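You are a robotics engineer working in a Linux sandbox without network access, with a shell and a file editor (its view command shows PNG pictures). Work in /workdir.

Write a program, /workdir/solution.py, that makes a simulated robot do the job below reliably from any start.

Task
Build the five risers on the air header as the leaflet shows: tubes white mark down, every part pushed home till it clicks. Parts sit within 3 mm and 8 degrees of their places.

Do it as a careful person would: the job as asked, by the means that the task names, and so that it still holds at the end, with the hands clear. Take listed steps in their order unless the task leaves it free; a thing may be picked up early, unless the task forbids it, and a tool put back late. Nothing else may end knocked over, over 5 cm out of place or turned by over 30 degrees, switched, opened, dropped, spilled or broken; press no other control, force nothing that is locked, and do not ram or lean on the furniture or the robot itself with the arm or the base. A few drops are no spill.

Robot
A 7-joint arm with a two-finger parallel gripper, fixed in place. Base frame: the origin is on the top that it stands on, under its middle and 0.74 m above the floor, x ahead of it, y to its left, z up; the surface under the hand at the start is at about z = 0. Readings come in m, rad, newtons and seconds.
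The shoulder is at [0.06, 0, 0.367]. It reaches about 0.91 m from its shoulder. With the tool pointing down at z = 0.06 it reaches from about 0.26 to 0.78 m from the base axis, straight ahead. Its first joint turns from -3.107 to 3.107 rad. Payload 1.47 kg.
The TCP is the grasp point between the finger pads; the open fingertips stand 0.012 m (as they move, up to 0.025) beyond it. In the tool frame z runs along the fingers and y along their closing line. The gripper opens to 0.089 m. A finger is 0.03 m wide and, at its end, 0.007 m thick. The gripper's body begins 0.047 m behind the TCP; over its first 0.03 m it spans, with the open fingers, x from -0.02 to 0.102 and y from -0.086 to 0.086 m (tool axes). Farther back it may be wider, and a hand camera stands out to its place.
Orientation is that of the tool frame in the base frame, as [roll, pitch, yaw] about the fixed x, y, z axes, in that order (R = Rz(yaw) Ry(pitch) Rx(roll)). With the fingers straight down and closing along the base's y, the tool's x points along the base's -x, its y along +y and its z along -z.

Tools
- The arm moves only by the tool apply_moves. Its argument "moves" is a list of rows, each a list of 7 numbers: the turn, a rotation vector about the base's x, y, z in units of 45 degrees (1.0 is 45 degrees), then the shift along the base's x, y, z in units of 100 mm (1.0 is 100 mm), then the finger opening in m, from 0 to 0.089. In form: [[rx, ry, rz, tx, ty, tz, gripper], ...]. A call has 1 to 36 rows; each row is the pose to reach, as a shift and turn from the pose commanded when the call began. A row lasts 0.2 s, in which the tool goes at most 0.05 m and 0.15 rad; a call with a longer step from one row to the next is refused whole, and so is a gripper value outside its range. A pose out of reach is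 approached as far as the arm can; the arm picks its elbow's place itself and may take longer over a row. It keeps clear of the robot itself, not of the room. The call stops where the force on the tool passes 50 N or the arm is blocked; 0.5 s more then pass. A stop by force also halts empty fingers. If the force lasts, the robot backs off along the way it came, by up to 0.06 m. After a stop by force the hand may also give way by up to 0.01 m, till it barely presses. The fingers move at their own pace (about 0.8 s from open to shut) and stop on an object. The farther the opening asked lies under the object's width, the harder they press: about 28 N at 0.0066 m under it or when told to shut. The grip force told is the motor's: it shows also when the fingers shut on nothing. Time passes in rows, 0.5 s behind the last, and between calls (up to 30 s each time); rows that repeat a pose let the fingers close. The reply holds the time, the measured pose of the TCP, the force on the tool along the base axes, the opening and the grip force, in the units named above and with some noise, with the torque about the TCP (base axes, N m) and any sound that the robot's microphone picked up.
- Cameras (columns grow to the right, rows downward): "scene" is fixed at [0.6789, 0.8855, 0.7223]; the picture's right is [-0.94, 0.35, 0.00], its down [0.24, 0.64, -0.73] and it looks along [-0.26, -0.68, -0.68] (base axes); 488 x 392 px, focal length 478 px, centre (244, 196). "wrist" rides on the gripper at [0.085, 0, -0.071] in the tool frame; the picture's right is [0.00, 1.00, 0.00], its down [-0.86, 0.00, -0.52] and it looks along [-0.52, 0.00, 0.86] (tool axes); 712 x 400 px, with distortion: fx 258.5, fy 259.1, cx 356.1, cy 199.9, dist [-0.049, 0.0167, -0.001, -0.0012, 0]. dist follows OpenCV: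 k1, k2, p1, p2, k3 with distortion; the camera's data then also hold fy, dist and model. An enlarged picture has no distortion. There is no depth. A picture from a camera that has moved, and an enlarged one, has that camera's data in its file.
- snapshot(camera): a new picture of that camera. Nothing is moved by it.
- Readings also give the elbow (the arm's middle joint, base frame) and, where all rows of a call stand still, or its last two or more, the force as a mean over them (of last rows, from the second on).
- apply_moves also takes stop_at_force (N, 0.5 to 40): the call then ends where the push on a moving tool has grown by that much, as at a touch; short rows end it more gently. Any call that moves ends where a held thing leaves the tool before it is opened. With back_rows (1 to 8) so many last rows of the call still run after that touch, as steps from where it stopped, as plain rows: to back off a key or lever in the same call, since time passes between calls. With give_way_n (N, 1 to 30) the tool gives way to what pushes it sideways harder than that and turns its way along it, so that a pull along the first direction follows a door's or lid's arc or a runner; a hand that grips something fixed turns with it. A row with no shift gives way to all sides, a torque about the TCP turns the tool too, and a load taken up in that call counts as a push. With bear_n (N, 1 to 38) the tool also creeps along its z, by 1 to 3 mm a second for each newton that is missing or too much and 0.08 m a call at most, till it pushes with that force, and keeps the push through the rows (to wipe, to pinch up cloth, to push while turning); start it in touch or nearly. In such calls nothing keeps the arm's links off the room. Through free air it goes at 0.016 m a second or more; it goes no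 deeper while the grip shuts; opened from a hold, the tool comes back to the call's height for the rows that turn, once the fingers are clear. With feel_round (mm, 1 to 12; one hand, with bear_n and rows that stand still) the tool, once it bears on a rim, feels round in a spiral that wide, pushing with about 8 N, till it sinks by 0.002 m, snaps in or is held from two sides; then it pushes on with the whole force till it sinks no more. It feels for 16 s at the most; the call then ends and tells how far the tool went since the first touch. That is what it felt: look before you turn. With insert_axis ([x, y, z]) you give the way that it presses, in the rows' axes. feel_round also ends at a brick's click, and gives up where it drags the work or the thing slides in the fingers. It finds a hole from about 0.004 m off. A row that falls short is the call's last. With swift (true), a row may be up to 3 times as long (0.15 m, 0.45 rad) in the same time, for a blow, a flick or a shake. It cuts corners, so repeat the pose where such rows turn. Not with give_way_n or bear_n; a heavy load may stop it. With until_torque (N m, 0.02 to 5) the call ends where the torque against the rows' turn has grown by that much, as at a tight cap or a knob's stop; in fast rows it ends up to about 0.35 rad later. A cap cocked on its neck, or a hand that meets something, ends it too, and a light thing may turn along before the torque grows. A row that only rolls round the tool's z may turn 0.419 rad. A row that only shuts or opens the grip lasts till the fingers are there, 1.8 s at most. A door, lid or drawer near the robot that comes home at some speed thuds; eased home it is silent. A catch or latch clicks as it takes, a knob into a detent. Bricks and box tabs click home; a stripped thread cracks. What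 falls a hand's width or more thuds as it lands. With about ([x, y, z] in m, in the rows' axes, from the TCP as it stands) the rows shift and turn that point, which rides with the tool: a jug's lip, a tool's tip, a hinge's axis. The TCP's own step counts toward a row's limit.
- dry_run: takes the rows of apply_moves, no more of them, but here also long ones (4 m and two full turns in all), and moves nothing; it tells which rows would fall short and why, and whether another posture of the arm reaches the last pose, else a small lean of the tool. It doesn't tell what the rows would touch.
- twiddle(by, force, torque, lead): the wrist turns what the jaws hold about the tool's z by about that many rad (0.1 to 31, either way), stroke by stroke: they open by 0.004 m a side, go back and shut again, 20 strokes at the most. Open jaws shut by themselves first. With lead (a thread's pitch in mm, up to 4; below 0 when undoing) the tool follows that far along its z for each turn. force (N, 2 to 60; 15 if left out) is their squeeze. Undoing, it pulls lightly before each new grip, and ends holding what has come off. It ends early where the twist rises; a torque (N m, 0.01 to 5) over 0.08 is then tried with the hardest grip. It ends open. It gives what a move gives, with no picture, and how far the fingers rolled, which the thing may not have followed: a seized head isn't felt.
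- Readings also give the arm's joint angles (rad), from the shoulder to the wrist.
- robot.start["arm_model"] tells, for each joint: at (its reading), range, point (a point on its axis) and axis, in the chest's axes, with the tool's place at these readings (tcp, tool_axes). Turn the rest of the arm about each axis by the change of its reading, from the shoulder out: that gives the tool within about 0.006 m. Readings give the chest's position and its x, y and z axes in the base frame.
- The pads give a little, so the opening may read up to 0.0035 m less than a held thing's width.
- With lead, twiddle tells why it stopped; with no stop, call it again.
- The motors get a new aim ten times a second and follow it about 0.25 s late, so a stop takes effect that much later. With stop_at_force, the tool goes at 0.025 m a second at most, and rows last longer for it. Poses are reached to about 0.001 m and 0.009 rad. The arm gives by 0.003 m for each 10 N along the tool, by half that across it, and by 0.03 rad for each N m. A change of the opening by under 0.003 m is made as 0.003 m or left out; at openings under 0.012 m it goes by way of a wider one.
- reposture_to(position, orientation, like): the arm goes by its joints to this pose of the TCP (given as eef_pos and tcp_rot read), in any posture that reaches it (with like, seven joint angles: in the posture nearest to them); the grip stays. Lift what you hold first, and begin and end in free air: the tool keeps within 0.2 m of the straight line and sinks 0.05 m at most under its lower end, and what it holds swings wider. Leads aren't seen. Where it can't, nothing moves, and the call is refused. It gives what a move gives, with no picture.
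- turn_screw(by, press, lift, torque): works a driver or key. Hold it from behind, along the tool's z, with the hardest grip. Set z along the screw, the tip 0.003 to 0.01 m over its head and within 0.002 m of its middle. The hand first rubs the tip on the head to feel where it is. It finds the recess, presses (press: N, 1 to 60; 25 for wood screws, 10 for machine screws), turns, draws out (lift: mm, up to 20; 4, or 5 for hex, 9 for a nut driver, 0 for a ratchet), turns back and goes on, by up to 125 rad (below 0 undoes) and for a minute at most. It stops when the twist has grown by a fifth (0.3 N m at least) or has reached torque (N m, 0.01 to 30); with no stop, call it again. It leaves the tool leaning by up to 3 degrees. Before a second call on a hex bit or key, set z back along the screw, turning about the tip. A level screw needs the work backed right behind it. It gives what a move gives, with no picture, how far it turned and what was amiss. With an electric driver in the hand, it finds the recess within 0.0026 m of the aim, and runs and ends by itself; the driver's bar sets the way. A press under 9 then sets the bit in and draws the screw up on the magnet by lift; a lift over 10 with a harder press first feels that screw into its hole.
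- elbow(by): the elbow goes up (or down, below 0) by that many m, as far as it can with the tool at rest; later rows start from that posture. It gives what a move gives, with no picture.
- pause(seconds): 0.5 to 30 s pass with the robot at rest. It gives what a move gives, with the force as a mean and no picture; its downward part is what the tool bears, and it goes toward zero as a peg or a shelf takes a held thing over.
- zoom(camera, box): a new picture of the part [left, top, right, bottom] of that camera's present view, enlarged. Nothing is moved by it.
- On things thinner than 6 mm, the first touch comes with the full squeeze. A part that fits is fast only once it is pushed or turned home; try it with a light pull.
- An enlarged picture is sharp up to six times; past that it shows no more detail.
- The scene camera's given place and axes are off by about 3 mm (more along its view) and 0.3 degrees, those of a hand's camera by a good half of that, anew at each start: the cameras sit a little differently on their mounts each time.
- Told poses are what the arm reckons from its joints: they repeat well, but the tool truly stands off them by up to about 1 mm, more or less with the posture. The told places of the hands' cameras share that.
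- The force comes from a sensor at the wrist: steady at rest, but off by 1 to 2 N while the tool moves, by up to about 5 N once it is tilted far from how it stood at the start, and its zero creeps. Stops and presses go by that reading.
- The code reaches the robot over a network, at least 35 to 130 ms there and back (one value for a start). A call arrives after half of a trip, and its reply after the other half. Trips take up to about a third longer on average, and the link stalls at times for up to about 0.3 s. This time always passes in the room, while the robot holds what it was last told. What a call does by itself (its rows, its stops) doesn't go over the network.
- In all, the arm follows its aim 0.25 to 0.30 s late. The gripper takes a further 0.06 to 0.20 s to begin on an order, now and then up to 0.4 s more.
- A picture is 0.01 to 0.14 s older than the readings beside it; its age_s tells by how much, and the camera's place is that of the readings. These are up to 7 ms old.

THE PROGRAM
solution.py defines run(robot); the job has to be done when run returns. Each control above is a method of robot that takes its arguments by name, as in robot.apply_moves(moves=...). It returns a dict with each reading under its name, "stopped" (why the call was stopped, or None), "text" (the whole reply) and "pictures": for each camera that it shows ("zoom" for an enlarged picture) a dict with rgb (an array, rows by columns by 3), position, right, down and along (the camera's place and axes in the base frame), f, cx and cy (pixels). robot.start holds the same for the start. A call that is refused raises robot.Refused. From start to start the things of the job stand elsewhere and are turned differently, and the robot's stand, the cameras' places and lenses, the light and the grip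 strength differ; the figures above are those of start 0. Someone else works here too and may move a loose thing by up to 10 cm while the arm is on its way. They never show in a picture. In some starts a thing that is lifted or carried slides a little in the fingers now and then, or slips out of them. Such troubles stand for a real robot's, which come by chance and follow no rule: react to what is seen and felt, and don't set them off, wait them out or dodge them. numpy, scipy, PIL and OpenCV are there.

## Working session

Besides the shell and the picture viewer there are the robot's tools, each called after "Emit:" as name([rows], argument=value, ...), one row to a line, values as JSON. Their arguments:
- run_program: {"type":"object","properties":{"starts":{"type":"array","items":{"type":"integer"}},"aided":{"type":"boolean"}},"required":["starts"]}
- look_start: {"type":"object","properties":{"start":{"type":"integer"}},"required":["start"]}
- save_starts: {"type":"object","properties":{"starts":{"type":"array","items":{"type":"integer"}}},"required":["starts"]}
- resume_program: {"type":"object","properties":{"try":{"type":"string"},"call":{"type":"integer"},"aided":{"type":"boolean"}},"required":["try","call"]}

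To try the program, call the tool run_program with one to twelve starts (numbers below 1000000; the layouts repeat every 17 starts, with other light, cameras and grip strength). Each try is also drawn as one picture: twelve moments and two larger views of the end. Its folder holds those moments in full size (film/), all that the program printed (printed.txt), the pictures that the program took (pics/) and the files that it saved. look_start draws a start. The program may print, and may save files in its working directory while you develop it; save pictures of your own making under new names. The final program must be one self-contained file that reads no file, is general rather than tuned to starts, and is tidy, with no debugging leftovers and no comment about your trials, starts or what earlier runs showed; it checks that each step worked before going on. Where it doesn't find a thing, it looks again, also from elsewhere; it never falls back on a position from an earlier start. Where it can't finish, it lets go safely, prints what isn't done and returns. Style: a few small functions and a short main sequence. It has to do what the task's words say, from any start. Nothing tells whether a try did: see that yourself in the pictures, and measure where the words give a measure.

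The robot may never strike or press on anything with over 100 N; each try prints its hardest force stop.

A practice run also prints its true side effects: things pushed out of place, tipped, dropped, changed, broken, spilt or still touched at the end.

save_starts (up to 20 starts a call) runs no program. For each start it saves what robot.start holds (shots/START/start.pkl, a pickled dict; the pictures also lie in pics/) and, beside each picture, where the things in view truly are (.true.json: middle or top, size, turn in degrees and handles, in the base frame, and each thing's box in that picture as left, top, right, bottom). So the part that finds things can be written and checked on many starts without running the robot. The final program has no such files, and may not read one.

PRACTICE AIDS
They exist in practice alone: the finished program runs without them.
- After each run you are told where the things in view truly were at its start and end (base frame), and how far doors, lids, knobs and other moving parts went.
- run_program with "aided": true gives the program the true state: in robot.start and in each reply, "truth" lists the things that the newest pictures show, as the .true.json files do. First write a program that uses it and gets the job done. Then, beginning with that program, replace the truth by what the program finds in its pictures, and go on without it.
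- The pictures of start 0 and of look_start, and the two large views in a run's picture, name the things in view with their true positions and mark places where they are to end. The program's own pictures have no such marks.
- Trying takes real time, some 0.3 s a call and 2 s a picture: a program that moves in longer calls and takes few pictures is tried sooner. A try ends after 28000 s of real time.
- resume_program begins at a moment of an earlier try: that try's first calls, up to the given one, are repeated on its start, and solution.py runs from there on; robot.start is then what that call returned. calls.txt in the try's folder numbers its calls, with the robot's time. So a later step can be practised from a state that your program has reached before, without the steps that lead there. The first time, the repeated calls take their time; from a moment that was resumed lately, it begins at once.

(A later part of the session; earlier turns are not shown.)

```bash
cd /workdir && cat src/58_find.py src/60_plan.py
```

```text
# ---------------------------------------------------------------- finding loose parts

TELLING = np.array([0, 2.5, 2.5, 2.5, 1.3, 1, 1, 1, 1, 0])
GAINS = TELLING[:, None] * (2 * MATCHES - 1) * (np.arange(8) != UNSEEN)


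def evidence(views, kind, poses, fineness):
    """For each pose, the weighted area (mm2) in which the views agree with the part's body, and the most that could."""
    rods, radius = kind.body, kind.radius
    lengthwise, crosswise = (np.linspace(-1, 1, 2 * int(n * fineness) + 1)[1::2] for n in (24, radius / 0.0016))
    agreed, possible = np.zeros((2, len(poses)))
    for view in views:
        eyes = apply(inv(poses), view.eye[None])
        sight = unit(kind.middle[:3, 3] - eyes)
        side = unit(np.cross(sight, Z) + 1e-6 * X)
        extent = kind.length / 2 * np.hypot(sight[..., :1], sight[..., 1:2]) + radius * np.abs(sight[..., 2:])
        aims = (kind.middle[:3, 3] + np.repeat(lengthwise, len(crosswise))[:, None] * extent * np.cross(side, sight)
                + np.tile(crosswise, len(lengthwise))[:, None] * radius * side)
        colours = cast(rods, (eyes + 0 * aims).reshape(-1, 3), unit(aims - eyes).reshape(-1, 3))[1].reshape(len(poses), -1)
        labels = view.label_at(view.project(apply(poses, aims)), view.unexplained)
        area = 4e6 * radius * extent.ravel()
        agreed += area * GAINS[colours, labels].mean(1)
        possible += area * (TELLING[colours] * (labels != UNSEEN)).mean(1)
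    return agreed, possible


def polish(views, kind, pose, rounds):
    """Shifts and turns a guess on its level at random, and keeps what agrees best with the views."""
    play = (0.003, 0.003, 0, 0, 0, 0.12 if kind.length > 0.03 else 0.3)
    for spread in 0.6 ** np.arange(rounds):
        tried = displaced(kind, pose, np.r_[np.zeros((1, 6)), spread * RANDOM.normal(size=(29, 6)) * play], np.eye(3))
        pose = tried[evidence(views, kind, tried, 0.8)[0].argmax()]
    return pose


def with_handle(views, kind, pose, others=NOTHING):
    """The pose rolled about the part's axis to where its handle is seen."""
    if not len(kind.handle):
        return pose
    rolled, others = pose @ turn(Z, circle(72)), join(others, moved(pose, kind.body))
    found, expected = np.transpose([support(views, moved(option, kind.handle), others) for option in rolled])
    return rolled[np.argmax(found - 0.15 * expected + np.cos(circle(72)))]


def by_mark(views, kind, pose, doubt=0.0):
    """The pose, or the same end for end if the white mark shows better that way, by more than doubt."""
    if kind.mark is None:
        return pose
    outward = np.c_[np.cos(circle(90)), np.sin(circle(90)), np.zeros(90)]
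    heights = np.add.outer(MM * np.array([-0.5, 0, 0.5]), (kind.mark, kind.length - kind.mark))
    points = apply(pose, outward * kind.radius + heights.reshape(6, 1, 1) * Z)
    balance, total = 0, 1e-9
    for view in views:
        pixels, facing = view.project(points), (unit(view.eye - points) * (outward @ pose[:3, :3].T)).sum(-1)
        shown = ((facing > 0.45) & (view.label_at(pixels, view.unexplained) != UNSEEN)).all(0)
        weights = shown * view.focal / np.linalg.norm(view.eye - pose[:3, 3])
        rgb = cv2.remap(view.smooth, pixels.astype(np.float32), None, cv2.INTER_LINEAR)
        whiteness = (rgb.min(-1) / (rgb.max(-1) + 20)) ** 3
        balance, total = balance + (whiteness[1::2] - whiteness[::2]).mean(0) @ weights, total + weights.sum()
    by_mark.ratio = balance / total
    return pose @ kind.end_for_end if balance / total > doubt else pose


def blobs(view, colour, level):
    """Pixels in the middle of unexplained patches of a colour; long patches give several."""
    count, regions, stats, middles = cv2.connectedComponentsWithStats((view.unexplained == colour).astype(np.uint8))
    for i in 1 + np.flatnonzero(stats[1:, 4] > 12):
        per_mm = MM * view.focal / ((view.on_level(middles[i], level) - view.eye) @ view.pose[:3, 2])
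        area, size = stats[i, 4] / per_mm ** 2, stats[i, 2:4].max() / per_mm
        if {PALE: 400, GOLD: 40}.get(colour, 8) < area < 2500:
            yield middles[i]
            if colour != PALE and size > 26:
                pixels = np.argwhere(regions == i)[:, ::-1] - middles[i]
                longest = np.linalg.svd(pixels, full_matrices=False)[2][0]
                spread = (pixels @ longest).std() * longest
                yield from (middles[i] + spread, middles[i] - spread)


def levels(view, pixel, bench):
    """The heights of the surfaces on which a thing seen at a pixel may rest."""
    spot = apply(inv(bench), view.on_level(pixel[None], bench[2, 3] + 0.02)) * (1, 1, 0)
    if distances(WORKTOP, spot)[0, 0] > 0 or distances(ROOM, spot + 0.01 * Z).min() < 0:
        return []
    inside = (BOARDS['half'] - np.abs(spot - BOARDS['pose'][:, :3, 3]))[:, :2].min(1)
    return bench[2, 3] + np.r_[[0] * bool(inside.max() < 0.03), 2 * BOARDS['half'][inside > -0.03, 2]]


def guesses(view, kinds, pixel, colour, level):
    """The few resting parts that best explain a patch of a colour at a pixel."""
    options = []
    for kind, height in [(kind, height) for kind in kinds for c, height in kind.beacons if c == colour]:
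        for poses in kind.resting(circle(20)):
            beacons = (poses @ shift(height * MM * Z))[:, :3, 3]
            poses = shift(view.on_level(pixel, level + beacons[:, 2:]) - beacons) @ poses
            agreed = evidence([view], kind, poses, 0.7)[0]
            options.append((agreed.max(), Part(kind, poses[agreed.argmax()])))
    return [part for agreed, part in sorted(options, key=lambda option: -option[0])[:3] if agreed > -100]


def candidates(views, kinds, bench):
    """Rough poses of parts that would explain the coloured patches in the views."""
    parts = []
    for view, colour in itertools.product(views, sorted({colour for kind in kinds for colour, _ in kind.beacons})):
        for guess in [guess for pixel in blobs(view, colour, bench[2, 3] + 0.015) for level in levels(view, pixel, bench)
                      for guess in guesses(view, kinds, pixel, colour, level)]:
            near = [other for other in views if other.shows(guess.middle)]
            if not any(guess.kind is part.kind and np.linalg.norm(guess.middle - part.middle) < 0.004
                       and guess.pose[:3, 2] @ part.pose[:3, 2] > 0.95 for part in parts):
                guess.pose = polish(near, guess.kind, guess.pose, 1)
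                if agreement(near, guess)[1] > -0.1:
                    guess.pose = polish(near, guess.kind, guess.pose, 3)
                    parts.append(guess)
    return parts


def agreement(views, part):
    """How much speaks for a part being where it is thought to be: an area per view, and a share up to 1."""
    views = [view for view in views if view.shows(part.middle)]
    agreed, possible = evidence(views, part.kind, part.pose[None], 1.5)
    return agreed[0], agreed[0] / (possible[0] + 60)


def settled(kind, pose, bench):
    """The pose, put level on the table or the pegboard if it nearly is."""
    tilt, middle = np.arccos(np.clip(pose[2, 2], -1, 1)), shift((pose @ kind.middle)[:3, 3])
    for steady in (0, kind.lean, np.pi):
        if abs(tilt - steady) < 0.08:
            pose = middle @ turn(unit(np.cross(Z, pose[:3, 2])), steady - tilt) @ inv(middle) @ pose
    lowest = apply(inv(bench) @ pose, hull_points(kind.body))[..., 2].min()
    return next((shift((level - lowest) * Z) @ pose for level in (0, 0.010) if abs(level - lowest) < 0.003), pose)


def refined(views, part, bench):
    """A candidate's pose from its edges; valves are laid out with their x axis up."""
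    kind = part.kind
    tip = 0.2 if kind.length > 0.02 else 0.005
    play = (0.005, 0.005, 0.005, tip, tip, 0.2)
    pose = with_handle(views, kind, fit(views, kind, part.pose, play)[0])
    pose = settled(kind, by_mark(views, kind, fit(views, kind, pose, play)[0]), bench)
    return pose @ kind.end_for_end if len(kind.handle) and pose[2, 0] < 0 else pose


def detect(views, wanted, bench):
    """Finds as many of the wanted kinds as the views show: the clearest first, and small ones, which look like bits of others, last."""
    wanted, found = list(wanted), []
    parts = candidates(views, list(dict.fromkeys(wanted)), bench)
    while parts:
        rated = [(*agreement(views, part), part) for part in parts if part.kind in wanted]
        rated.sort(key=lambda rating: (rating[2].kind.length < 0.03, -rating[0] * rating[1]))
        parts = [part for area, share, part in rated if share > 0.2 and area > 150]
        if parts:
            part = parts.pop(0)
            near = [view for view in views if view.shows(part.middle)]
            part.pose = refined(near, part, bench)
            outline, expected = support(near, part.rods, NOTHING)
            part.score = (outline, expected, agreement(near, part)[1])
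            if agreement(near, part)[1] > 0.35 and outline > 1.5 + 0.1 * expected:
                found.append(part)
                wanted.remove(part.kind)
                for view in near:
                    view.explain(part.rods, 0.0012)
    return found


# ---------------------------------------------------------------- planning grasps

BACK = shift(-0.06 * Z)
DOWNWARD = turn(X, np.pi)
PITCHES = np.radians(np.arange(0, 181, 15))


def pad_lines(width, pitch):
    """Ways for the pads to cross a rod along z at a pitch, from its +x side.

    Each is a tool pose, the lowest and highest points of the rod that the pads cover, and a cost.
    """
    sin, cos, tip, heights = np.sin(pitch), np.cos(pitch), fingertip(width), np.arange(-0.06, 0.06, 0.0005)
    slant = PAD_HALF_WIDTH * abs(cos)
    for bite in (0.0045, 0.007, slant + 0.010 * sin, max(0.013, 2 * slant * min(1, 1.5 * sin))):
        aside = slant + tip * sin - bite
        across, along = -aside * cos - heights * sin, aside * sin - heights * cos
        covered = heights[(np.abs(across) < PAD_HALF_WIDTH) & (along < tip) & (along > tip - PAD_LENGTH)]
        yield shift(aside * X) @ turn(Y, pitch) @ DOWNWARD, covered[0], covered[-1], 120 * max(0, 0.010 - bite)


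def both_ways(jaws, poses, costs):
    """A group of like grasps with the camera to one side and to the other; it should not see the part end on."""
    return [(jaws, turned, costs + (turned[0, 2, :3] @ unit(Z - X)) ** 4) for turned in (poses, poses @ HALF_TURN) if len(poses)]


@functools.cache
def firm_grasps(kind):
    """Groups of grasps square to a round stretch: (shut and open width), tool poses in the part's frame, costs."""
    laps, groups = MM * np.array([7.5, 9, 10.5, 12, 15, 18, 22, 27, 33]), []
    for (low, high, width), pitch in itertools.product(kind.grips, PITCHES):
        options = [(shift(height * Z) @ pose, min(high, height + last) - max(low, height + first), cost)
                   for pose, first, last, cost in pad_lines(width, pitch) for height in np.r_[high - laps - first, low + laps - last]]
        poses, contacts, costs = (np.array(column) for column in zip(*options))
        good = (contacts > 0.007) & (hand_clearance(kind.body, poses, width + 0.001) > 0)
        groups += both_ways((width, width + 0.010), poses[good], (costs + 100 * np.maximum(0, 0.018 - contacts))[good])
    return groups


@functools.cache
def rough_grasps(kind):
    """Groups of grasps that are narrow, askew or on the two ends: good enough to fetch a part from an awkward place."""
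    hull, groups = hull_points(kind.body), []
    points = np.linspace(hull[:, :16], hull[:, 16:], 10).reshape(-1, 3)
    for skew, pitch in itertools.product(np.radians([-75, -45, -30, -15, 0, 15, 30, 45, 75, 90]), PITCHES):
        shut = kind.length if abs(skew) > 1 else 2 * kind.radius
        stations = (kind.length / 2 - 0.005) * np.cos(skew) ** 3 * np.linspace(-1, 1, 7 if abs(skew) < 1 else 1)
        options = [(kind.middle @ shift(station * Z) @ turn(X, skew) @ shift(-(first + last) / 2 * Z) @ pose, cost + 40 * abs(station))
                   for pose, first, last, cost in pad_lines(shut, pitch) for station in stations]
        poses, costs = (np.array(column) for column in zip(*options))
        x, y, z = np.moveaxis(apply(inv(poses), points), -1, 0)
        needed = 2 * np.where((np.abs(x) < PAD_HALF_WIDTH + 0.002) & (z < 0.027), np.abs(y), 0).max(1) + 0.006
        for spare in (0, 0.005):
            wide = np.median(needed) + spare
            good = (needed <= wide + 0.001) & (hand_clearance(kind.body, poses, shut + 0.001 if skew == 0 else wide) > -0.0005)
            if wide < FULL_OPENING:
                groups += both_ways((min(shut, wide), wide), poses[good], costs[good] + 2.5 - 200 * spare + 3 * abs(np.sin(2 * skew)))
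    return groups


def stance_costs(solids, tools, jaws):
    """How ill each tool pose suits for gripping or letting go; infinite where the hand has no room."""
    wrists = (tools @ shift(-WRIST[2] * Z))[..., :3, 3]
    gaps, room = np.zeros((2,) + tools.shape[:-2])
    near = (wrists[..., 2] > 0.07) & (np.linalg.norm(wrists - SHOULDER, axis=-1) < 0.72)
    gaps[near] = clearance(solids, tools[near], np.r_[finger_balls(jaws[0]), finger_balls(jaws[1])])
    room[gaps > 0.0012] = clearance(solids, tools[gaps > 0.0012], palm_balls(jaws[1]))
    outward = (tools[..., :3, 3] - SHOULDER) * (1, 1, 0)
    easy = unit(unit(outward) * np.clip(np.linalg.norm(outward, axis=-1, keepdims=True) / 0.3 - 1.6, -0.3, 1.5) - Z)
    costs = 1 - (tools[..., :3, 2] * easy).sum(-1) + 300 * np.maximum(0, 0.004 - gaps) + 60 * np.maximum(0, 0.02 - room)
    return np.where(room > 0.005, costs, np.inf)


def lifted(tool, pose):
    """The tool's pose once the part at a pose is clear: straight up if it stands, else also back along the fingers."""
    return shift(0.05 * Z) @ tool if abs(pose[2, 2]) > 0.9 else shift(0.025 * Z) @ tool @ BACK


def has_room(solids, tool, other, opening):
    """Whether the hand can shift from one pose to another."""
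    return hand_clearance(solids, shift(np.linspace(0, 1, 7)[:, None] * (other - tool)[:3, 3]) @ tool, opening).min() > 0.001


def best_stance(solids, poses, grasp, costs, jaws, now):
    """Cost, index and postures (backed off, there, lifted) for the part's pose that suits the arm best; or None."""
    found = []
    for i in np.argsort(costs):
        if len(found) == 3 or not np.isfinite(costs[i]):
            break
        tool = poses[i] @ grasp
        path = [tool @ BACK, tool, lifted(tool, poses[i])]
        way = reach(solids, path, now)
        if way and has_room(solids, tool, path[0], jaws[1]) and has_room(solids, tool, path[2], jaws[0]):
            found.append((costs[i] + way[1], i, way[0]))
    return min(found, key=lambda stance: stance[0], default=None)


Plan = collections.namedtuple('Plan', 'cost part jaws grasp pick_q place place_q')


def plan_move(solids, part, groups, goals, now):
    """The best Plan to bring a part to one of the goals, which are its poses as held from its +x side; or None."""
    rolls = turn(Z, np.arctan2(part.pose[2, 1], part.pose[2, 0]) + circle(24))
    around = join(solids, moved(part.pose, part.kind.handle))
    options, plans = [], []
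    for jaws, grasps, costs in groups:
        picks = stance_costs(around, part.pose @ rolls @ grasps[:, None], jaws)
        some = np.flatnonzero(np.isfinite(picks).any(1))
        some = some[np.argsort(costs[some] + picks[some].min(1))[:20]]
        places = stance_costs(solids, goals @ grasps[some, None], jaws)
        totals = costs[some] + picks[some].min(1) + places.min(1)
        options += [(totals[i], costs[some[i]], jaws, grasps[some[i]], picks[some[i]], places[i]) for i in np.argsort(totals)[:3]]
    for total, cost, jaws, grasp, picks, places in sorted(options, key=lambda option: option[0]):
        if len(plans) == 8 or not np.isfinite(total):
            break
        pick = best_stance(around, part.pose @ rolls, grasp, picks, jaws, now)
        place = pick and best_stance(solids, goals, grasp, places, jaws, pick[2][2])
        if place:
            plans.append(Plan(cost + pick[0] + place[0], part, jaws, rolls[pick[1]] @ grasp, pick[2][0],
                              goals[place[1]] @ grasp, place[2][2]))
    return min(plans, key=lambda plan: plan.cost, default=None)


def plan_twist(solids, part, angle, now):
    """A Plan to take a seated part from above, with its handle in view, and turn it about its axis; or None."""
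    width, plans = 2 * part.kind.radius, []
    for grasp in turn(Z, circle(12)) @ shift((part.kind.length - 0.011 + fingertip(width)) * Z) @ DOWNWARD:
        path = part.pose @ turn(Z, np.linspace(0, angle, 9)) @ grasp
        way = reach(solids, [path[0] @ BACK, *path, path[-1] @ BACK], now)
        if way and hand_clearance(solids, path, width + 0.010).min() > 0.003:
            plans.append(Plan(way[1] + grasp[1, 0], part, (width, width + 0.010), grasp, way[0][0], None, None))
    return min(plans, key=lambda plan: plan.cost, default=None)
```

```bash
cd /workdir && cat src/65_shop.py src/70_job.py
```

```text
# ---------------------------------------------------------------- what is known of the workplace

class Shop:
    """Where the bench and the leaflet are, which parts are loose, and which are fast on each riser's port."""

    def __init__(self, bench, leaflet):
        self.leaflet, self.surveyed, self.astray = moved(inv(bench) @ leaflet, LEAFLET), False, None
        self.anchor(bench)

    def anchor(self, bench):
        self.bench, self.loose = bench, [Part(KINDS[name], bench @ slot, 'racked') for name, slot in RACK]
        self.fast = [[Part(PORT, bench @ port @ shift(-PORT.length * Z), 'fast')] for port in PORTS]

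    def parts(self):
        return sum(self.fast, self.loose)

    def solids(self, without=None):
        """All that the robot must keep clear of."""
        unknown = NOTHING if self.surveyed else box(-330, 480, -250, 280, 0, 60)
        fixed = moved(self.bench, join(HEADER, BOARDS, PEGS, TABLE, ROOM, self.leaflet, unknown))
        return join(STAND, fixed, *[moved(part.pose, part.kind.hull) for part in self.parts() if part is not without])

    def scenery(self):
        """The fixed things that may hide a part, or look like one."""
        return join(STAND, moved(self.bench, join(HEADER, ROOM[1:3], self.leaflet[:1])))

    def unfinished(self):
        return [riser for riser in range(len(RISERS)) if self.to_come(riser)]

    def to_come(self, riser):
        return [KINDS[name] for name in RISERS[riser][len(self.fast[riser]) - 1:]]

    def seat(self, riser):
        """The pose that the riser's next part has when it is home."""
        top = self.fast[riser][-1]
        return top.pose @ shift((top.kind.length - self.to_come(riser)[0].sink) * Z)

    def missing(self):
        """The kinds that are still needed and whose place is not known."""
        needed = collections.Counter(kind for riser in self.unfinished() for kind in self.to_come(riser))
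        return list((needed - collections.Counter(part.kind for part in self.loose)).elements())

    def berths(self):
        """The parts that would stand in the rack's empty slots and on the unfinished risers."""
        parts = [Part(KINDS[name], self.bench @ slot, 'racked') for name, slot in RACK]
        for riser in self.unfinished():
            kind, seat = self.to_come(riser)[0], self.seat(riser)
            parts += [Part(kind, SEATED @ seat, 'seated'), Part(kind, shift(kind.sink * Z) @ seat)]
        return [part for part in parts if all(part.distance(other) > 0.02 for other in self.loose)]

    def forget(self, part):
        """The part's place is no longer certain; the next search begins where it was last."""
        self.loose, self.astray = [other for other in self.loose if other is not part], part

    def fasten(self, riser):
        """The riser's next part has clicked."""
        part = Part(self.to_come(riser)[0], self.seat(riser), 'fast')
        self.loose = [other for other in self.loose if other.kind is not part.kind or other.distance(part) > 0.02]
        self.fast[riser].append(part)

    def lay_bys(self, part, height):
        """Poses for a part lying at a height over two free and handy spots of the table."""
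        spots = apply(self.bench, np.mgrid[-0.2:0.44:0.02, -0.15:0.2:0.02, 0:1].reshape(3, -1).T)
        solids = self.solids(part)
        solids = join(solids[solids['pose'][:, 2, 3] > -0.05], moved(self.bench, box(-165, 165, -40, 40, 0, 100)))
        room = np.minimum(distances(solids, spots + 0.01 * Z).min(0), distances(solids, spots + 0.2 * Z).min(0) - 0.08)
        merit = np.minimum(room, 0.08) - 0.3 * np.abs(np.linalg.norm((spots - SHOULDER)[:, :2], axis=1) - 0.5)
        lying = shift(height * Z) @ part.kind.resting(circle(12))[0]
        lying[:, :2, 3] -= (lying @ part.kind.middle)[:, :2, 3]
        best = np.argsort(-merit - 0.01 * RANDOM.random(len(spots)))[:2]
        return (shift(spots[best, None]) @ lying).reshape(-1, 4, 4)


# ---------------------------------------------------------------- looking

WHOLE = np.array([0.5, 0.5]), 1
VANTAGES = [(0, -0.05), (0, 0.12), (0.33, 0.14), (0.33, -0.12), (0.16, 0),
            (-0.25, -0.1), (-0.3, 0.15), (0.15, -0.2), (0.25, 0.3), (0.5, -0.1), (0.5, 0.2), (-0.5, 0)]
# How far a part may be shifted and turned from where it is thought to be: as a rule, and at worst.
PLAY = {'racked': [(0.001, 0.001, 0.0003, 0.005, 0.005, 0.005)],
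        'resting': [(0.002, 0.002, 0.0003, 0.01, 0.01, 0.08), (0.004, 0.004, 0.002, 0.06, 0.06, 0.15)],
        'held': [(0.0015, 0.0003, 0.0015, 0.01, 0.04, 0.01), (0.005, 0.0005, 0.005, 0.03, 0.15, 0.03)],
        'seated': [(0.0008, 0.0008, 0.001, 0.01, 0.01, 0.03)],
        'fast': [(0.001, 0.001, 0.0002, 0.002, 0.002, 0.002)]}


def find_workplace(arm):
    """The bench and the leaflet, roughly; the arm goes elsewhere, high over the table, until they show."""
    for heading in (-0.9, 0, 0.9, None):
        for camera in ('scene', 'wrist'):
            view = arm.picture(camera, *WHOLE)
            bench, bench_score = find_bench(view)
            leaflet, leaflet_score = find_leaflet(view, bench)
            if bench_score > 0.65 and leaflet_score > 0.55:
                return Shop(bench, leaflet)
        if heading is not None:
            spot = apply(turn(Z, heading), np.array([(0.45, 0, 0.3)]))[0]
            arm.overlook(join(STAND, box(-1500, 1500, -1500, 1500, -200, 280)), spot, 0.25, 0)
    raise Setback('the header and the leaflet are not to be seen')


def measure_bench(arm, shop):
    """Measures the header, and the camera's place on the hand, from close views of the ports."""
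    arm.overlook(shop.solids(), shop.bench[:3, 3], 0.33, 0)
    bench, score = find_bench(arm.picture('wrist', *WHOLE))
    if score > 0.6 and np.abs(between(shop.bench, bench)).max() < 0.06:
        shop.anchor(bench)
    ports, shots = [(shop.bench @ port)[:3, 3] for port in PORTS], []
    for _ in range(4):
        arm.overlook(shop.solids(), ports[2], 0.22, 0.4, [tool for tool, _ in shots])
        shots += [(arm.pose, arm.close_up(port, 0.07)) for port in ports]
    bench, camera, weight = calibrate(shots, shop.bench, arm.camera)
    if weight < 100:
        raise Setback('the ports could not be measured')
    arm.camera = camera
    shop.anchor(bench)
    return shop


def in_line(solids, eye, part, reach, margin):
    """The solids near the lines from an eye to a part, drawn out by a factor."""
    aims = apply(part.pose, np.outer((0, 0.5, 1), part.kind.length * Z))
    return solids[distances(solids, np.linspace(eye, eye + reach * (aims - eye), 60).reshape(-1, 3)).min(1) < margin]


def sighting(arm, shop, views, part):
    """The pose, near a part's, at which views from one place show it best, and how well, up to 1."""
    kind, eye, axes = part.kind, views[0].eye, arm.pose[:3, :3] if part is arm.load else np.eye(3)
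    others = join(moved(shop.bench, RACK_TOP), *[other.rods for other in shop.parts() + [arm.load] if other not in (part, None)])
    others, scenery = in_line(others, eye, part, 2, kind.radius + 0.008), shop.scenery()
    for view in views:
        view.explain(in_line(scenery[~scenery['round']], eye, part, 0.85, 0.002), 0)
    best = part.pose, -1
    for play in PLAY[part.state]:
        if best[1] < 0.4:
            found = best_fit(views, kind, part.pose, play, axes, others)
            best = found if found[1] > best[1] + 0.1 else best
    if best[1] < 0.15 or part.state == 'fast':
        return best
    pose = fit(views, kind, with_handle(views, kind, best[0], others), PLAY[part.state][0], axes, others)[0] if len(kind.handle) else best[0]
    return by_mark(views, kind, pose, 0.04), best[1]


def inspect(arm, shop, part):
    """A part's pose from a close look; None if it is not where it is thought to be."""
    pose, share = sighting(arm, shop, [arm.close_up(part.middle, part.kind.length + 0.04)], part)
    return pose if share > 0.15 else None


def check_on(arm, shop, part):
    """Corrects a loose part's pose from a close look."""
    pose = inspect(arm, shop, part)
    if pose is None:
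        shop.forget(part)
        raise Setback(f'the {part.kind.name} is not where it was thought to be')
    part.pose = pose


def look_over(arm, shop, spot):
    """Views of the table round a spot, with all that is known blanked out; parts that are gone are forgotten."""
    try:
        arm.overlook(shop.solids(), spot, 0.33, 0)
    except Setback:
        return []
    views = arm.panorama()
    for part in shop.loose + shop.berths():
        near, known = [view for view in views if view.shows(part.middle)], part in shop.loose
        if near and (known or part.kind in shop.missing()):
            pose, share = sighting(arm, shop, near, part)
            if known and share < 0.08:
                shop.loose.remove(part)
            elif not known and share > 0.35:
                shop.loose.append(Part(part.kind, pose, part.state))
    for view in views:
        view.explain(join(shop.scenery(), *[part.rods for part in shop.parts()]), 0.0025)
    return views


def search(arm, shop):
    """Looks from one place after another until every part that is needed has been found."""
    spots, views, astray = apply(shop.bench, np.c_[VANTAGES, np.zeros(len(VANTAGES))]), [], shop.astray
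    if astray:
        last = astray.middle * (1, 1, 0)
        spots = [last, *sorted(spots, key=lambda spot: np.linalg.norm(spot - last))]
    arm.grip(FULL_OPENING)
    for count, spot in enumerate(spots):
        views += look_over(arm, shop, spot)
        if shop.surveyed or count >= 4:
            found = detect(views, shop.missing(), shop.bench)
            for part in found:
                if astray and len(part.kind.handle) and part.distance(astray) < 0.03 and part.pose[:3, 2] @ astray.pose[:3, 2] < 0:
                    part.pose = part.pose @ part.kind.end_for_end
            shop.loose, shop.surveyed, shop.astray = shop.loose + found, True, None
            if not shop.missing():
                return


# ---------------------------------------------------------------- handling a part

JOINT_STIFFNESS = np.array([610, 610, 900, 900, 900, 550, 550])


def heading_error(pose, goal):
    """The turn about its axis that gives a part the goal's heading."""
    return np.arctan2(pose[:3, 1] @ goal[:3, 0], pose[:3, 0] @ goal[:3, 0])


def feel_to(arm, pose, force, pace=0.005):
    """Moves to a pose unless something is in the way; returns how far short the tool stays."""
    arm.move(pose, stop_at_force=force, pace=pace)
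    return np.linalg.norm(between(arm.pose, pose)[:3])


def stand_off(arm, shop, plan):
    """Brings the open hand before a part and looks at it; returns the tool's pose for gripping it."""
    part, before = plan.part, plan.part.pose
    arm.grip(plan.jaws[1])
    arm.travel(shop.solids(), plan.pick_q, before @ plan.grasp @ BACK)
    check_on(arm, shop, part)
    return part.pose @ turn(Z, heading_error(part.pose, before)) @ plan.grasp


def let_go(arm, shop, plan, state):
    """Opens the hand, backs off, and checks that the part stays."""
    part, arm.load = plan.part, None
    shop.forget(part)
    arm.grip(plan.jaws[1])
    feel_to(arm, arm.pose @ BACK, 10)
    shop.loose, shop.astray, part.state = shop.loose + [part], None, state
    check_on(arm, shop, part)


def take_hold(arm, shop, plan, tool):
    """Goes in from the stand-off and grips the part."""
    part, (shut, wide), correction = plan.part, plan.jaws, np.abs(between(arm.pose, tool @ BACK))
    around = join(shop.solids(part), moved(part.pose, part.kind.handle))
    if (correction > np.repeat((0.012, 0.25), 3)).any() or hand_clearance(around, tool, wide) < 0:
        raise Setback(f'the {part.kind.name} has to be taken another way')
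    if (correction > np.repeat((0.002, 0.03), 3)).any():
        feel_to(arm, tool @ BACK, 5)
    if feel_to(arm, tool, 5) > 0.0025 or not shut - 0.005 < arm.grip(0) < wide - 0.002:
        let_go(arm, shop, plan, part.state)
        raise Setback(f'the {part.kind.name} could not be gripped')
    shop.forget(part)
    centred = shift(tool[:3, 1] * (tool[:3, 1] @ between(tool, arm.pose)[:3]))
    arm.load, part.pose, part.state = part, centred @ part.pose, 'held'


def carry(arm, shop, tool, q):
    """Takes the held part to just above where it is with the tool at a pose."""
    arm.travel(shop.solids(), q, lifted(tool, tool @ inv(arm.pose) @ arm.load.pose))


def lay_down(arm, shop, plan, tool, q, state):
    carry(arm, shop, tool, q)
    feel_to(arm, tool, 4, pace=0.003)
    let_go(arm, shop, plan, state)


@contextlib.contextmanager
def holding(arm, shop, plan):
    """Picks a part up; it goes back where it was unless it is left elsewhere."""
    state, tool = plan.part.state, stand_off(arm, shop, plan)
    take_hold(arm, shop, plan, tool)
    if feel_to(arm, lifted(tool, plan.part.pose), 15) > 0.005:
        let_go(arm, shop, plan, state)
        raise Setback(f'the {plan.part.kind.name} does not come free')
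    q = arm.q
    try:
        yield
    finally:
        if arm.load:
            lay_down(arm, shop, plan, tool, q, state)


def aim(arm, shop, riser):
    """Looks at the held part and at the riser; returns the tool's pose that puts the part nearly home."""
    part, top = arm.load, shop.fast[riser][-1]
    held, below = inspect(arm, shop, part), inspect(arm, shop, top)
    part.pose = part.pose if held is None else held
    aside = np.zeros(3) if below is None else between(top.pose, below)[:3] * (1, 1, 0)
    seat = shift(aside) @ NEARLY_HOME @ shop.seat(riser)
    tool = seat @ turn(Z, -heading_error(part.pose, seat)) @ inv(part.pose) @ arm.pose
    if part.pose[2, 2] < 0.8 or hand_clearance(shop.solids(), shift(0.003 * Z) @ tool, arm.reply['opening']) < 0:
        raise Setback(f'the {part.kind.name} sits badly in the fingers')
    return tool


def insert(arm, shop, riser):
    """Slides the held part nearly home."""
    part = arm.load
    for _ in range(3):
        tool = aim(arm, shop, riser)
        feel_to(arm, shift((part.kind.sink + 0.002) * Z) @ tool, 5)
        if feel_to(arm, tool, 4, pace=0.002) > 0.003:
            arm.nudge(np.zeros(6), rest=1, bear_n=10, feel_round=4, insert_axis=[0, 0, -1])
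        left = between(arm.pose, tool)[:3]
        if np.linalg.norm(left[:2]) < 0.005 and left[2] > -0.003:
            seat = shop.seat(riser)
            part.pose = SEATED @ seat @ turn(Z, -heading_error(part.pose, seat))
            return
        feel_to(arm, shift(0.03 * Z) @ arm.pose, 15)
        feel_to(arm, lifted(tool, part.pose), 10)
    raise Setback(f'the {part.kind.name} does not go in')


def face_front(arm, shop, part, seat):
    """Turns a seated valve until its handle faces the front."""
    for _ in range(3):
        plan = plan_twist(shop.solids(part), part, heading_error(part.pose, seat), arm.q)
        if plan is None:
            break
        tool = stand_off(arm, shop, plan)
        if abs(heading_error(part.pose, seat)) > 0.04:
            take_hold(arm, shop, plan, tool)
            arm.nudge(np.r_[0, 0, 0, heading_error(part.pose, seat) * Z], until_torque=0.6)
            let_go(arm, shop, plan, 'seated')
        if abs(heading_error(part.pose, seat)) < 0.06:
            return
    raise Setback(f'the {part.kind.name} could not be turned to the front')


def bear_down(arm, idle, clicks):
    """From a touch, presses straight down, harder and harder, until a click is heard; then eases off."""
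    touch, total = arm.pose, np.zeros(6)
    for push in (13, 21, 28, 34, 39, 43, 44, 44):
        j, force = jacobian(links(arm.q)), np.array(arm.reply.get('mean force', arm.reply['contact_force'])) - idle
        slip = between(arm.pose, touch)
        if arm.clicks > clicks or force[2] > 41 or np.linalg.norm(slip[:3]) > 0.008:
            break
        step = (j / JOINT_STIFFNESS @ j.T)[:, :3] @ (force - push * Z) + 0.5 * slip * (1, 1, 0, 1, 1, 1)
        total += step
        if arm.nudge(step, rest=2, pace=0.003)['stopped']:
            return
    arm.nudge(-total, pace=0.005)


def press(arm, shop, part, seat):
    """Presses a seated part home with the shut fingertips."""
    solids, poses, clicks = shop.solids(part), seat @ turn(Z, circle(24)), arm.clicks
    on_top = shift((part.kind.length + fingertip(0)) * Z) @ DOWNWARD
    costs = stance_costs(solids, poses @ on_top, (0, 0)) + 0.3 * np.linalg.norm(between(arm.pose, poses @ on_top)[:, 3:], axis=1)
    stance = best_stance(solids, poses, on_top, costs, (0, 0), arm.q)
    if stance is None:
        raise Setback(f'the {part.kind.name} cannot be reached from above')
    arm.grip(0)
    tool = poses[stance[1]] @ on_top
    arm.travel(shop.solids(), stance[2][2], lifted(tool, seat))
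    idle = arm.force()
    touched = arm.move(shift(-0.006 * Z) @ tool, stop_at_force=3, pace=0.002)['stopped']
    if touched:
        bear_down(arm, idle, clicks)
    arm.move(lifted(tool, seat))
    if not touched:
        shop.forget(part)
        raise Setback(f'the {part.kind.name} is not on its riser')
    if arm.clicks == clicks:
        either_way = part.kind.mark or len(part.kind.handle)
        part.pose, part.state = part.pose @ part.kind.end_for_end if either_way else part.pose, 'resting'
        raise Setback(f'the {part.kind.name} does not click this way round')


# ---------------------------------------------------------------- the job

def move_aside(arm, shop, parts):
    """Lays the first of the parts that can be fetched on a free spot, where it is easy to take."""
    for part, height in itertools.product(parts, (0.0015, 0.009, 0.017)):
        grasps = firm_grasps(part.kind) + rough_grasps(part.kind)
        plan = plan_move(shop.solids(part), part, grasps, shop.lay_bys(part, height), arm.q)
        if plan:
            with holding(arm, shop, plan):
                return lay_down(arm, shop, plan, plan.place, plan.place_q, 'resting')
    raise Setback(f'the {parts[0].kind.name} cannot be reached')


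def shut_in(arm, shop):
    """The loose parts that could not be fetched from beside the finished risers."""
    risers = moved(shop.bench, join(*[moved(port, rod(0, 140, 22)) for port in PORTS]))
    return [part for part in shop.loose if part.pose[2, 2] < 0.9 and distances(risers, part.middle[None] + 0.06 * Z).min() < 0.07
            and not plan_move(join(shop.solids(part), risers), part, firm_grasps(part.kind), shop.lay_bys(part, 0.0015), arm.q)]


def fetch(arm, shop, riser):
    """Seats the riser's next part and returns it; or only brings one within easy reach, and returns None."""
    home = Part(shop.to_come(riser)[0], shop.seat(riser))
    parts = sorted((part for part in shop.loose if part.kind is home.kind), key=home.distance)
    if not parts:
        raise Setback(f'no {home.kind.name} is to be seen')
    if home.distance(parts[0]) < 0.02:
        parts = parts[:1]
        if parts[0].state == 'seated' and parts[0].pose[2, 2] > 0.9:
            return parts[0]
    for part in parts:
        plan = plan_move(shop.solids(part), part, firm_grasps(part.kind), NEARLY_HOME @ home.pose @ turn(Z, circle(24)), arm.q)
        if plan:
            with holding(arm, shop, plan):
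                carry(arm, shop, plan.place, plan.place_q)
                insert(arm, shop, riser)
                let_go(arm, shop, plan, 'seated')
            return part
    neighbours = [other for other in shop.loose if other not in parts and other.distance(parts[0]) < 0.07]
    return move_aside(arm, shop, parts + neighbours)


def add_part(arm, shop, riser):
    """Makes the next part of a riser fast, or takes a step towards that."""
    clicks, seat = arm.clicks, shop.seat(riser)
    try:
        part = fetch(arm, shop, riser)
        if part and arm.clicks == clicks and len(part.kind.handle):
            face_front(arm, shop, part, seat)
        if part and arm.clicks == clicks:
            press(arm, shop, part, seat)
    finally:
        if arm.clicks > clicks:
            shop.fasten(riser)


def set_down(arm):
    """Lowers whatever is in the hand until it touches, and lets it go."""
    arm.load = None
    for _ in range(4):
        if feel_to(arm, shift(-0.15 * Z) @ arm.pose, 4) > 0.005:
            break
    arm.grip(arm.reply['opening'] + 0.010)
    feel_to(arm, arm.pose @ BACK, 10)


def attempt(step, arm, *arguments):
    """Runs a step and returns its result; after a setback, says so, frees the hand and returns None."""
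    try:
        return step(arm, *arguments)
    except (Setback, arm.robot.Refused) as setback:
        print('setback:', setback)
    if arm.load:
        attempt(set_down, arm)


def survey(arm):
    """Finds the bench and the parts, and makes room along the header."""
    shop = measure_bench(arm, find_workplace(arm))
    search(arm, shop)
    for _ in range(6):
        parts = shut_in(arm, shop)
        if not parts:
            break
        attempt(move_aside, arm, shop, parts)
        if shop.astray:
            attempt(search, arm, shop)
    return shop


def build(arm, shop):
    """Works upward, always on the riser whose next part ends lowest, so that the hand has room."""
    tries = collections.Counter()

    def turn_of(riser):
        return shop.seat(riser)[2, 3] + shop.to_come(riser)[0].length + 0.05 * max(0, tries[riser, len(shop.fast[riser])] - 4)

    while waiting := [riser for riser in shop.unfinished() if tries[riser, len(shop.fast[riser])] < 12]:
        riser = min(waiting, key=turn_of)
        kind = shop.to_come(riser)[0]
        if shop.missing() and (shop.astray or all(part.kind is not kind for part in shop.loose)):
            attempt(search, arm, shop)
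        tries[riser, len(shop.fast[riser])] += 1 if any(part.kind is kind for part in shop.loose) else 5
        attempt(add_part, arm, shop, riser)


def stand_clear(arm, shop):
    arm.overlook(shop.solids(), shop.bench[:3, 3] + 0.2 * Z, 0.22, 0)


def run(robot):
    arm = Arm(robot)
    shop = attempt(survey, arm) or attempt(survey, arm)
    if shop is None:
        print('not done: nothing was built')
        return
    build(arm, shop)
    attempt(stand_clear, arm, shop)
    for riser in shop.unfinished():
        print(f'not done on port {riser + 1}:', ', '.join(kind.name for kind in shop.to_come(riser)))
```

```bash
cd /workdir && cat dev/hook.py tmp/lib.py tmp/t6.py tmp/t9.py tmp/ins.py
```

```text
# ---- dev hooks
import signal, time, pickle, traceback
signal.alarm(4500)
np.set_printoptions(precision=3, suppress=True, linewidth=220)
T0 = time.time(); CALLS = [0]; ARM = [None]
def log(*a): print('%4.0f %3d' % (time.time() - T0, CALLS[0]), *a, file=open('log.txt', 'a'))
print_ = print
def mm(v): return str((np.asarray(v) * 1000).round(1))
def tw(v): return mm(v[:3]) + str(np.degrees(v[3:]).round(1))
_init = View.__init__
def init(self, picture, pose): _init(self, picture, pose); self.raw = picture
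View.__init__ = init
_picture = Arm.picture
SHOTS = [0]; TAG = ['']; LASTV = [None]
def picture(self, camera, middle, zoom):
    v = _picture(self, camera, middle, zoom); CALLS[0] += 1
    p = dict(v.raw); p['png'] = cv2.imencode('.png', p.pop('rgb'))[1]
    v.number = SHOTS[0]; LASTV[0] = v
    pickle.dump(dict(p, tool=self.pose, q=self.q, view=v.pose, tag=TAG[0], opening=self.reply['opening']), open('v%03d.pkl' % SHOTS[0], 'wb')); SHOTS[0] += 1
    return v
Arm.picture = picture
_trace = Arm.trace
def trace(self, corners, pose):
    ok = _trace(self, corners, pose)
    if not ok: log('  TRACE FAILED at', self.q, 'goal', corners[-1], len(corners), self.reply['stopped'])
    return ok
Arm.trace = trace
_note = Arm.note
KNOWN = ('time', 'eef_pos', 'tcp_rot', 'contact_force', 'torque', 'opening', 'grip_force', 'joint angles', 'elbow', 'chest position', 'chest axes', "joints allow a turn about the tool's z of", 'mean force', 'mean torque')
def note(self, reply):
    CALLS[0] += 1; ARM[0] = self
    extra = [l for l in reply['text'].split('\n') if l.split(':')[0] not in KNOWN and 'stops so' not in l and l.strip()]
    if extra or TAG[0] in ('bear_down', 'insert', 'take_hold', 'let_go', 'lay_down'):
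        log('    %s t=%.0f' % (TAG[0], reply['time']), mm(reply['eef_pos']), 'F', reply.get('mean force', reply['contact_force']), 'T', reply['torque'], 'o', reply['opening'], str(extra)[:260] if extra else '')
    PEAK[0] = max(PEAK[0], reply['contact_force'][2])
    return _note(self, reply)
Arm.note = note
def tagged(name, before=None, after=None):
    f = globals()[name]
    def g(*a, **k):
        old = TAG[0]; TAG[0] = name
        try:
            s = before(*a, **k) if before else None
            r = f(*a, **k)
            if after: after(s, r, *a, **k)
            return r
        except Setback as e:
            if name in ('add_part', 'move_aside', 'search', 'survey'): log('SETBACK in', name, e)
            raise
        except Exception as e:
            if name in ('add_part', 'search', 'survey', 'run'): log('EXC', traceback.format_exc())
            raise
        finally: TAG[0] = old
    globals()[name] = g
def desc(plan):
    g = plan.grasp; T = plan.part.pose @ g
    return '%s at %s b%.0f sk%.0f t%.0f r%.0f cost %.1f jaws %s' % (plan.part.kind.name, mm(plan.part.middle), np.degrees(np.arccos(np.clip(-g[2, 2], -1, 1))) * (1 if g[2, 0] <= 1e-6 else -1), np.degrees(np.arcsin(np.clip(g[2, 1], -1, 1))), np.degrees(np.arccos(np.clip(-T[2, 2], -1, 1))), np.degrees(np.arcsin(T[2, 1])), plan.cost, mm(plan.jaws))
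_sighting = sighting
def sighting(arm, shop, views, part):
    pose, share = _sighting(arm, shop, views, part)
    axes = arm.pose[:3, :3] if part is arm.load else np.eye(3)
    d = between(part.pose @ part.kind.middle, pose @ part.kind.middle); v = views[0]
    if TAG[0] != 'search':
        log('  look v%03d' % v.number, part.state, part.kind.name, tw(np.r_[d[:3] @ axes, d[3:] @ axes]), 'share %.2f' % share)
        pickle.dump(dict(name=part.kind.name, old=part.pose, new=pose, share=share, state=part.state, held=part is arm.load, bench=shop.bench, leaflet=shop.leaflet,
                         others=[(p.kind.name, p.pose) for p in shop.parts() + [arm.load] if p not in (part, None)]), open('i%03d.pkl' % v.number, 'wb'))
    elif (share < 0.12) == (part in shop.loose) and (share < 0.12 or share > 0.27):
        log('  sight v%03d' % v.number, 'known' if part in shop.loose else 'berth', part.state, part.kind.name, mm(part.middle), 'share %.2f' % share)
    return pose, share
_detect = detect
def detect(views, wanted, bench):
    found = _detect(views, wanted, bench)
    if found: log('  found', '; '.join('%s %s t%.0f' % (p.kind.name, (p.middle * 1000).round().astype(int), np.degrees(np.arccos(np.clip(p.pose[2, 2], -1, 1)))) for p in found))
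    return found
def save(shop, arm): pickle.dump(dict(bench=shop.bench, leaflet=shop.leaflet, camera=arm.camera, q=arm.q, loose=[(p.kind.name, p.pose, p.state) for p in shop.loose], fast=[[(p.kind.name, p.pose) for p in r] for r in shop.fast]), open('s%03d.pkl' % CALLS[0], 'wb'))
tagged('add_part', lambda arm, shop, riser: (save(shop, arm), log('== P%d' % (riser + 1), shop.to_come(riser)[0].name)))
tagged('stand_off', lambda arm, shop, plan: log('  go for', desc(plan)))
tagged('take_hold', None, lambda s, r, arm, shop, plan, tool: log('  held, opening', arm.reply['opening']))
tagged('move_aside', lambda arm, shop, parts: (save(shop, arm), log('  move aside', [p.kind.name for p in parts])))
tagged('search', lambda arm, shop: log('search', [k.name for k in shop.missing()] if shop.surveyed else ''), lambda s, r, arm, shop: shop.missing() and log('  still missing', [k.name for k in shop.missing()]))
tagged('measure_bench', None, lambda s, r, arm, shop: log('bench', mm(shop.bench[:3, 3])))
tagged('face_front', lambda arm, shop, part, seat: log('  twist %.0f' % np.degrees(heading_error(part.pose, seat))), lambda s, r, arm, shop, part, seat: log('  twisted to %.1f' % np.degrees(heading_error(part.pose, seat))))
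AIM = [None]
tagged('aim', None, lambda s, r, *a: AIM.__setitem__(0, (r, CALLS[0])))
tagged('insert', None, lambda s, r, arm, shop, riser: log('  in', 'direct' if CALLS[0] - AIM[0][1] == 2 else 'FELT', mm(between(AIM[0][0], arm.pose)[:3]), 'F', arm.reply['contact_force']))
PEAK = [0]
tagged('bear_down', lambda arm, idle, clicks: (PEAK.__setitem__(0, 0), arm.pose)[1], lambda s, r, arm, idle, clicks: log('  pressed from z', mm(s[2, 3]), 'peak %.0f' % PEAK[0], 'click' if arm.clicks > clicks else 'NO CLICK'))
_cal = calibrate
def calibrate(*a):
    r = _cal(*a); log('cal weight %.0f' % r[2]); return r
tagged('build', None, lambda s, r, arm, shop: (save(shop, arm), log('END', [len(shop.to_come(r)) for r in range(5)], 'sim %.0f' % arm.reply['time'])))
for n in ('survey', 'lay_down', 'let_go', 'carry', 'press', 'run', 'set_down'): tagged(n)
import sys,time,glob; sys.path.insert(0,'/workdir/tmp')
from common import *
import common
tbench=common.bench
for _f in sorted(glob.glob('/workdir/src/*.py')): exec(compile(open(_f).read(),_f,'exec'))
def true_bench(i): c,R=tbench(i); return frame(c,R)
def draw(view,solids,img=None,col=(0,255,0),k=1):
    img=np.ascontiguousarray(view.smooth[:,:,::-1].astype(np.uint8)) if img is None else img
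    for P in hull_points(solids):
        if ((P-view.eye)@view.pose[:3,2]).min()<.01: continue
        u=(view.project(P)+.5)*k-.5
        if np.abs(u).max()<1e4: cv2.polylines(img,[cv2.convexHull((u*16).astype(np.int32))],True,col,1,cv2.LINE_AA,4)
    return img
PAL=A([(90,130,160),(255,80,0),(0,0,255),(0,200,0),(0,230,255),(0,0,0),(255,255,255),(160,160,160),(200,0,200)],np.uint8)
def load(f,camera=None):
    p=pickle.load(open(f,'rb')); p['rgb']=cv2.imdecode(p['png'],1)
    v=View(p,p['view'] if camera is None else p['tool']@camera); v.tag=p['tag']; v.tool=p['tool']; v.raw=p; v.opening=p['opening']; v.explain(moved(v.tool,hand_shape(v.opening)),0); return v
def views(i,tag,camera=None):
    out=[]
    for f in sorted(glob.glob(f'/workdir/survey/{i}/v*.pkl')):
        if pickle.load(open(f,'rb'))['tag'].startswith(tag): out.append(load(f,camera))
    return out
def first(i): return pickle.load(open(f'/workdir/survey/{i}/first.pkl','rb'))
def bgr(v): return np.ascontiguousarray(v.smooth[:,:,::-1].astype(np.uint8))

def show(view,rods,half=None,k=None,span=1,size=300,centre=None,others=NOTHING):
    c=rods['pose'][:,:3,3].mean(0) if centre is None else centre; z=(c-view.eye)@view.pose[:3,2]; half=half or .04
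    u=view.project(c); k=size/2/(half*view.focal/z)
    M=A([[k,0,size/2-k*u[0]],[0,k,size/2-k*u[1]]]); im=cv2.warpAffine(bgr(view),M,(size,size),flags=cv2.INTER_CUBIC)
    P,W,o,w,tr=edges(view,rods,span*MM,others); w=tr
    for p,ww in zip(view.project(P)@M[:,:2].T+M[:,2],w): cv2.circle(im,tuple((p*16).astype(int)),14,(0,255,0) if ww>.1 else (255,0,255),-1,cv2.LINE_AA,4)
    return im

ALL=dict(KINDS,port=PORT)
class FakeArm:
    def __init__(s,pose): s.pose=pose; s.load=None
from lib import *
cal=pickle.load(open('tmp/cal.pkl','rb'))
NAMES={'green-banded check valve':'green valve','push-in gauge':'gauge','red-handled valve':'red valve','push-in coupler':'coupler','yellow dust plug':'dust plug','black end cap':'end cap'}
def job(i):
    B,C=cal[i]; F=first(i); L=B@inv(F['bench'])@F['leaflet']; V=views(i,'survey',C); t=time.time()
    tubes=[Part(KINDS[k],B@p) for k,p in RACK]
    for v in V:
        v.explain(join(moved(B,join(HEADER,ROOM[1:3])),STAND,moved(v.tool,hand_shape(v.opening)),*[p.rods for p in tubes]),.002); v.explain(moved(L,LEAFLET[:1]),.004)
    wanted=[KINDS[n] for r in RISERS for n in r if 'tube' not in n]
    P=detect(V,wanted,B); out='%d: %d found %.0fs |'%(i,len(P),time.time()-t)
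    out+=str([k.name for k in set(wanted) if sum(p.kind is k for p in P)<wanted.count(k)])
    T=[t for t in things(i) if t['name'] in NAMES]; ims=[]
    for v in V: v.unexplained=v.labels.copy(); v.explain(join(STAND,moved(v.tool,hand_shape(v.opening)),moved(B,HEADER)),.002)
    for p in sorted(P,key=lambda p:p.kind.name):
        c=[t for t in T if NAMES[t['name']]==p.kind.name]; e=min([np.linalg.norm(A(t['centre'])-p.middle) for t in c]) if c else 0
        tilt=np.degrees(np.arccos(p.pose[2,2]))
        tt=min(c,key=lambda t:np.linalg.norm(A(t['centre'])-p.middle))['tilt'] if c else 90; sh=agreement(V,p)[1]
        if sh<.45 or e>(.009 if 'red' in p.kind.name else .0028) or min(abs(tilt-tt),abs(180-tilt-tt)+99*('valve' not in p.kind.name))>4: out+=' %s %.2f e%.0f t%.0f/%d z%.0f;'%(p.kind.name[:5],sh,e*1000,tilt,tt,p.middle[2]*1000)
        if p.score[0]<10 or p.score[0]/p.score[1]<.3: out+=' <%s %.0f/%.0f>'%(p.kind.name[:5],*p.score[:2])
        if p.kind.mark: by_mark([v for v in V if v.shows(p.middle)],p.kind,p.pose); out+=' mark %.3f'%by_mark.ratio
        if len(p.kind.handle): out+=' roll %.0f'%np.degrees(np.arcsin(-p.pose[2,1]))
        v=max([v for v in V if v.shows(p.middle)],key=lambda v:agreement([v],p)[0]); im=show(v,p.rods,.04,size=160)
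        cv2.putText(im,'%d %s'%(i,p.kind.name),(2,12),0,.4,(255,255,255)); ims.append(im)
    while len(ims)<11: ims.append(ims[0]*0)
    return out,ims,[(p.kind.name,p.pose) for p in P]
if __name__=='__main__':
    from multiprocessing import Pool
    S=[int(a) for a in sys.argv[1:]] or range(17)
    with Pool(2) as pool: R=pool.map(job,S,1)
    for r in R: print(r[0])
    mont([im for r in R[:9] for im in r[1]],'tmp/a.png',11)
    if len(R)>9: mont([im for r in R[9:] for im in r[1]],'tmp/b.png',11); pickle.dump([r[2] for r in R],open('tmp/parts.pkl','wb'))
from lib import *
cal=pickle.load(open('tmp/cal.pkl','rb')); PP=pickle.load(open('tmp/parts.pkl','rb'))
def shop_of(i):
    B,C=cal[i]; F=first(i); shop=Shop(B,B@inv(F['bench'])@F['leaflet']); shop.surveyed=True
    shop.loose=[Part(KINDS[k],B@p) for k,p in RACK]+[Part(KINDS[k],settled(KINDS[k],p,B)) for k,p in PP[i]]
    return shop
def desc(plan):
    g=plan.grasp; T=plan.part.pose@g
    return 'b%.0f sk%.0f t%.0f r%.0f %.1f'%(np.degrees(np.arccos(-g[2,2]))*(1 if g[2,0]<=1e-6 else -1),np.degrees(np.arcsin(np.clip(g[2,1],-1,1))),np.degrees(np.arccos(-T[2,2])),np.degrees(np.arcsin(T[2,1])),plan.cost)
def job(i):
    shop=shop_of(i); q=A(start(i)['joint angles']); out='%d:'%i; t=time.time()
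    while any(shop.to_come(r) for r in range(5)):
        r=min([r for r in range(5) if shop.to_come(r)],key=lambda r:shop.seat(r)[2,3]+shop.to_come(r)[0].length)
        kind=shop.to_come(r)[0]; seat=shop.seat(r); plan=None; goals=seat@shift(.003*Z)@turn(Z,circle(24))
        for part in sorted([p for p in shop.loose if p.kind is kind],key=lambda p:np.linalg.norm(p.middle-shop.bench[:3,3])):
            plan=plan_move(shop.solids(part),part,firm_grasps(kind),goals,q)
            if plan: break
        if plan:
            if plan.cost>6: out+=' %s %s;'%(kind.name[:3],desc(plan))
        elif (plan:=plan_move(shop.solids(part),part,firm_grasps(kind)+rough_grasps(kind),shop.lay_bys(part),q)):
            out+=' [%s %s'%(kind.name[:3],desc(plan)); part.pose=shift(-.0015*Z)@plan.goal; p2=plan_move(shop.solids(part),part,firm_grasps(kind),goals,q)
            out+='->%s]'%('%.1f'%p2.cost if p2 else '**NONE**')
        else: out+=' **%s NONE r%.2f t%.0f b%s**'%(kind.name,np.linalg.norm((part.middle-SHOULDER)[:2]),np.degrees(np.arccos(part.pose[2,2])),(apply(inv(shop.bench),part.middle[None])[0]*1000).round())
        shop.loose.remove(part); part.pose=seat; shop.fast[r].append(part)
    return out+' %.0fs'%(time.time()-t)
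if __name__=='__main__':
    from multiprocessing import Pool
    S=[int(a) for a in sys.argv[1:]] or range(17)
    with Pool(2) as pool:
        for r in pool.imap(job,S): print(r,flush=True)
from lib import *
def inspections(run,nums=None):
    for f in sorted(glob.glob(f'runs/{run}/i*.pkl')):
        n=int(f.split('/i')[-1][:-4])
        if nums and n not in nums: continue
        I=pickle.load(open(f,'rb')); v=load(f'runs/{run}/v{n:03d}.pkl'); yield n,I,v
def tile(n,I,v,size=300,poses=None):
    k=KINDS[I['name']]; pose=I['new'] if I['new'] is not None else I['old']
    im=show(v,moved(pose,k.rods),k.length/2+.016,size=size,centre=(I['old']@k.middle)[:3,3]); cv2.putText(im,'%d %s%s'%(n,k.name,'' if I['new'] is not None else ' LOST'),(2,12),0,.45,(255,255,255),1,cv2.LINE_AA); return im
if __name__=='__main__':
    run=glob.glob('runs/'+sys.argv[1]+'*')[0][5:]; nums=[int(a) for a in sys.argv[2:]]
    ims=[tile(*a,size=300 if nums else 200) for a in inspections(run,nums)]
    mont(ims,'tmp/a.png',min(len(ims),6 if nums else 9))
```

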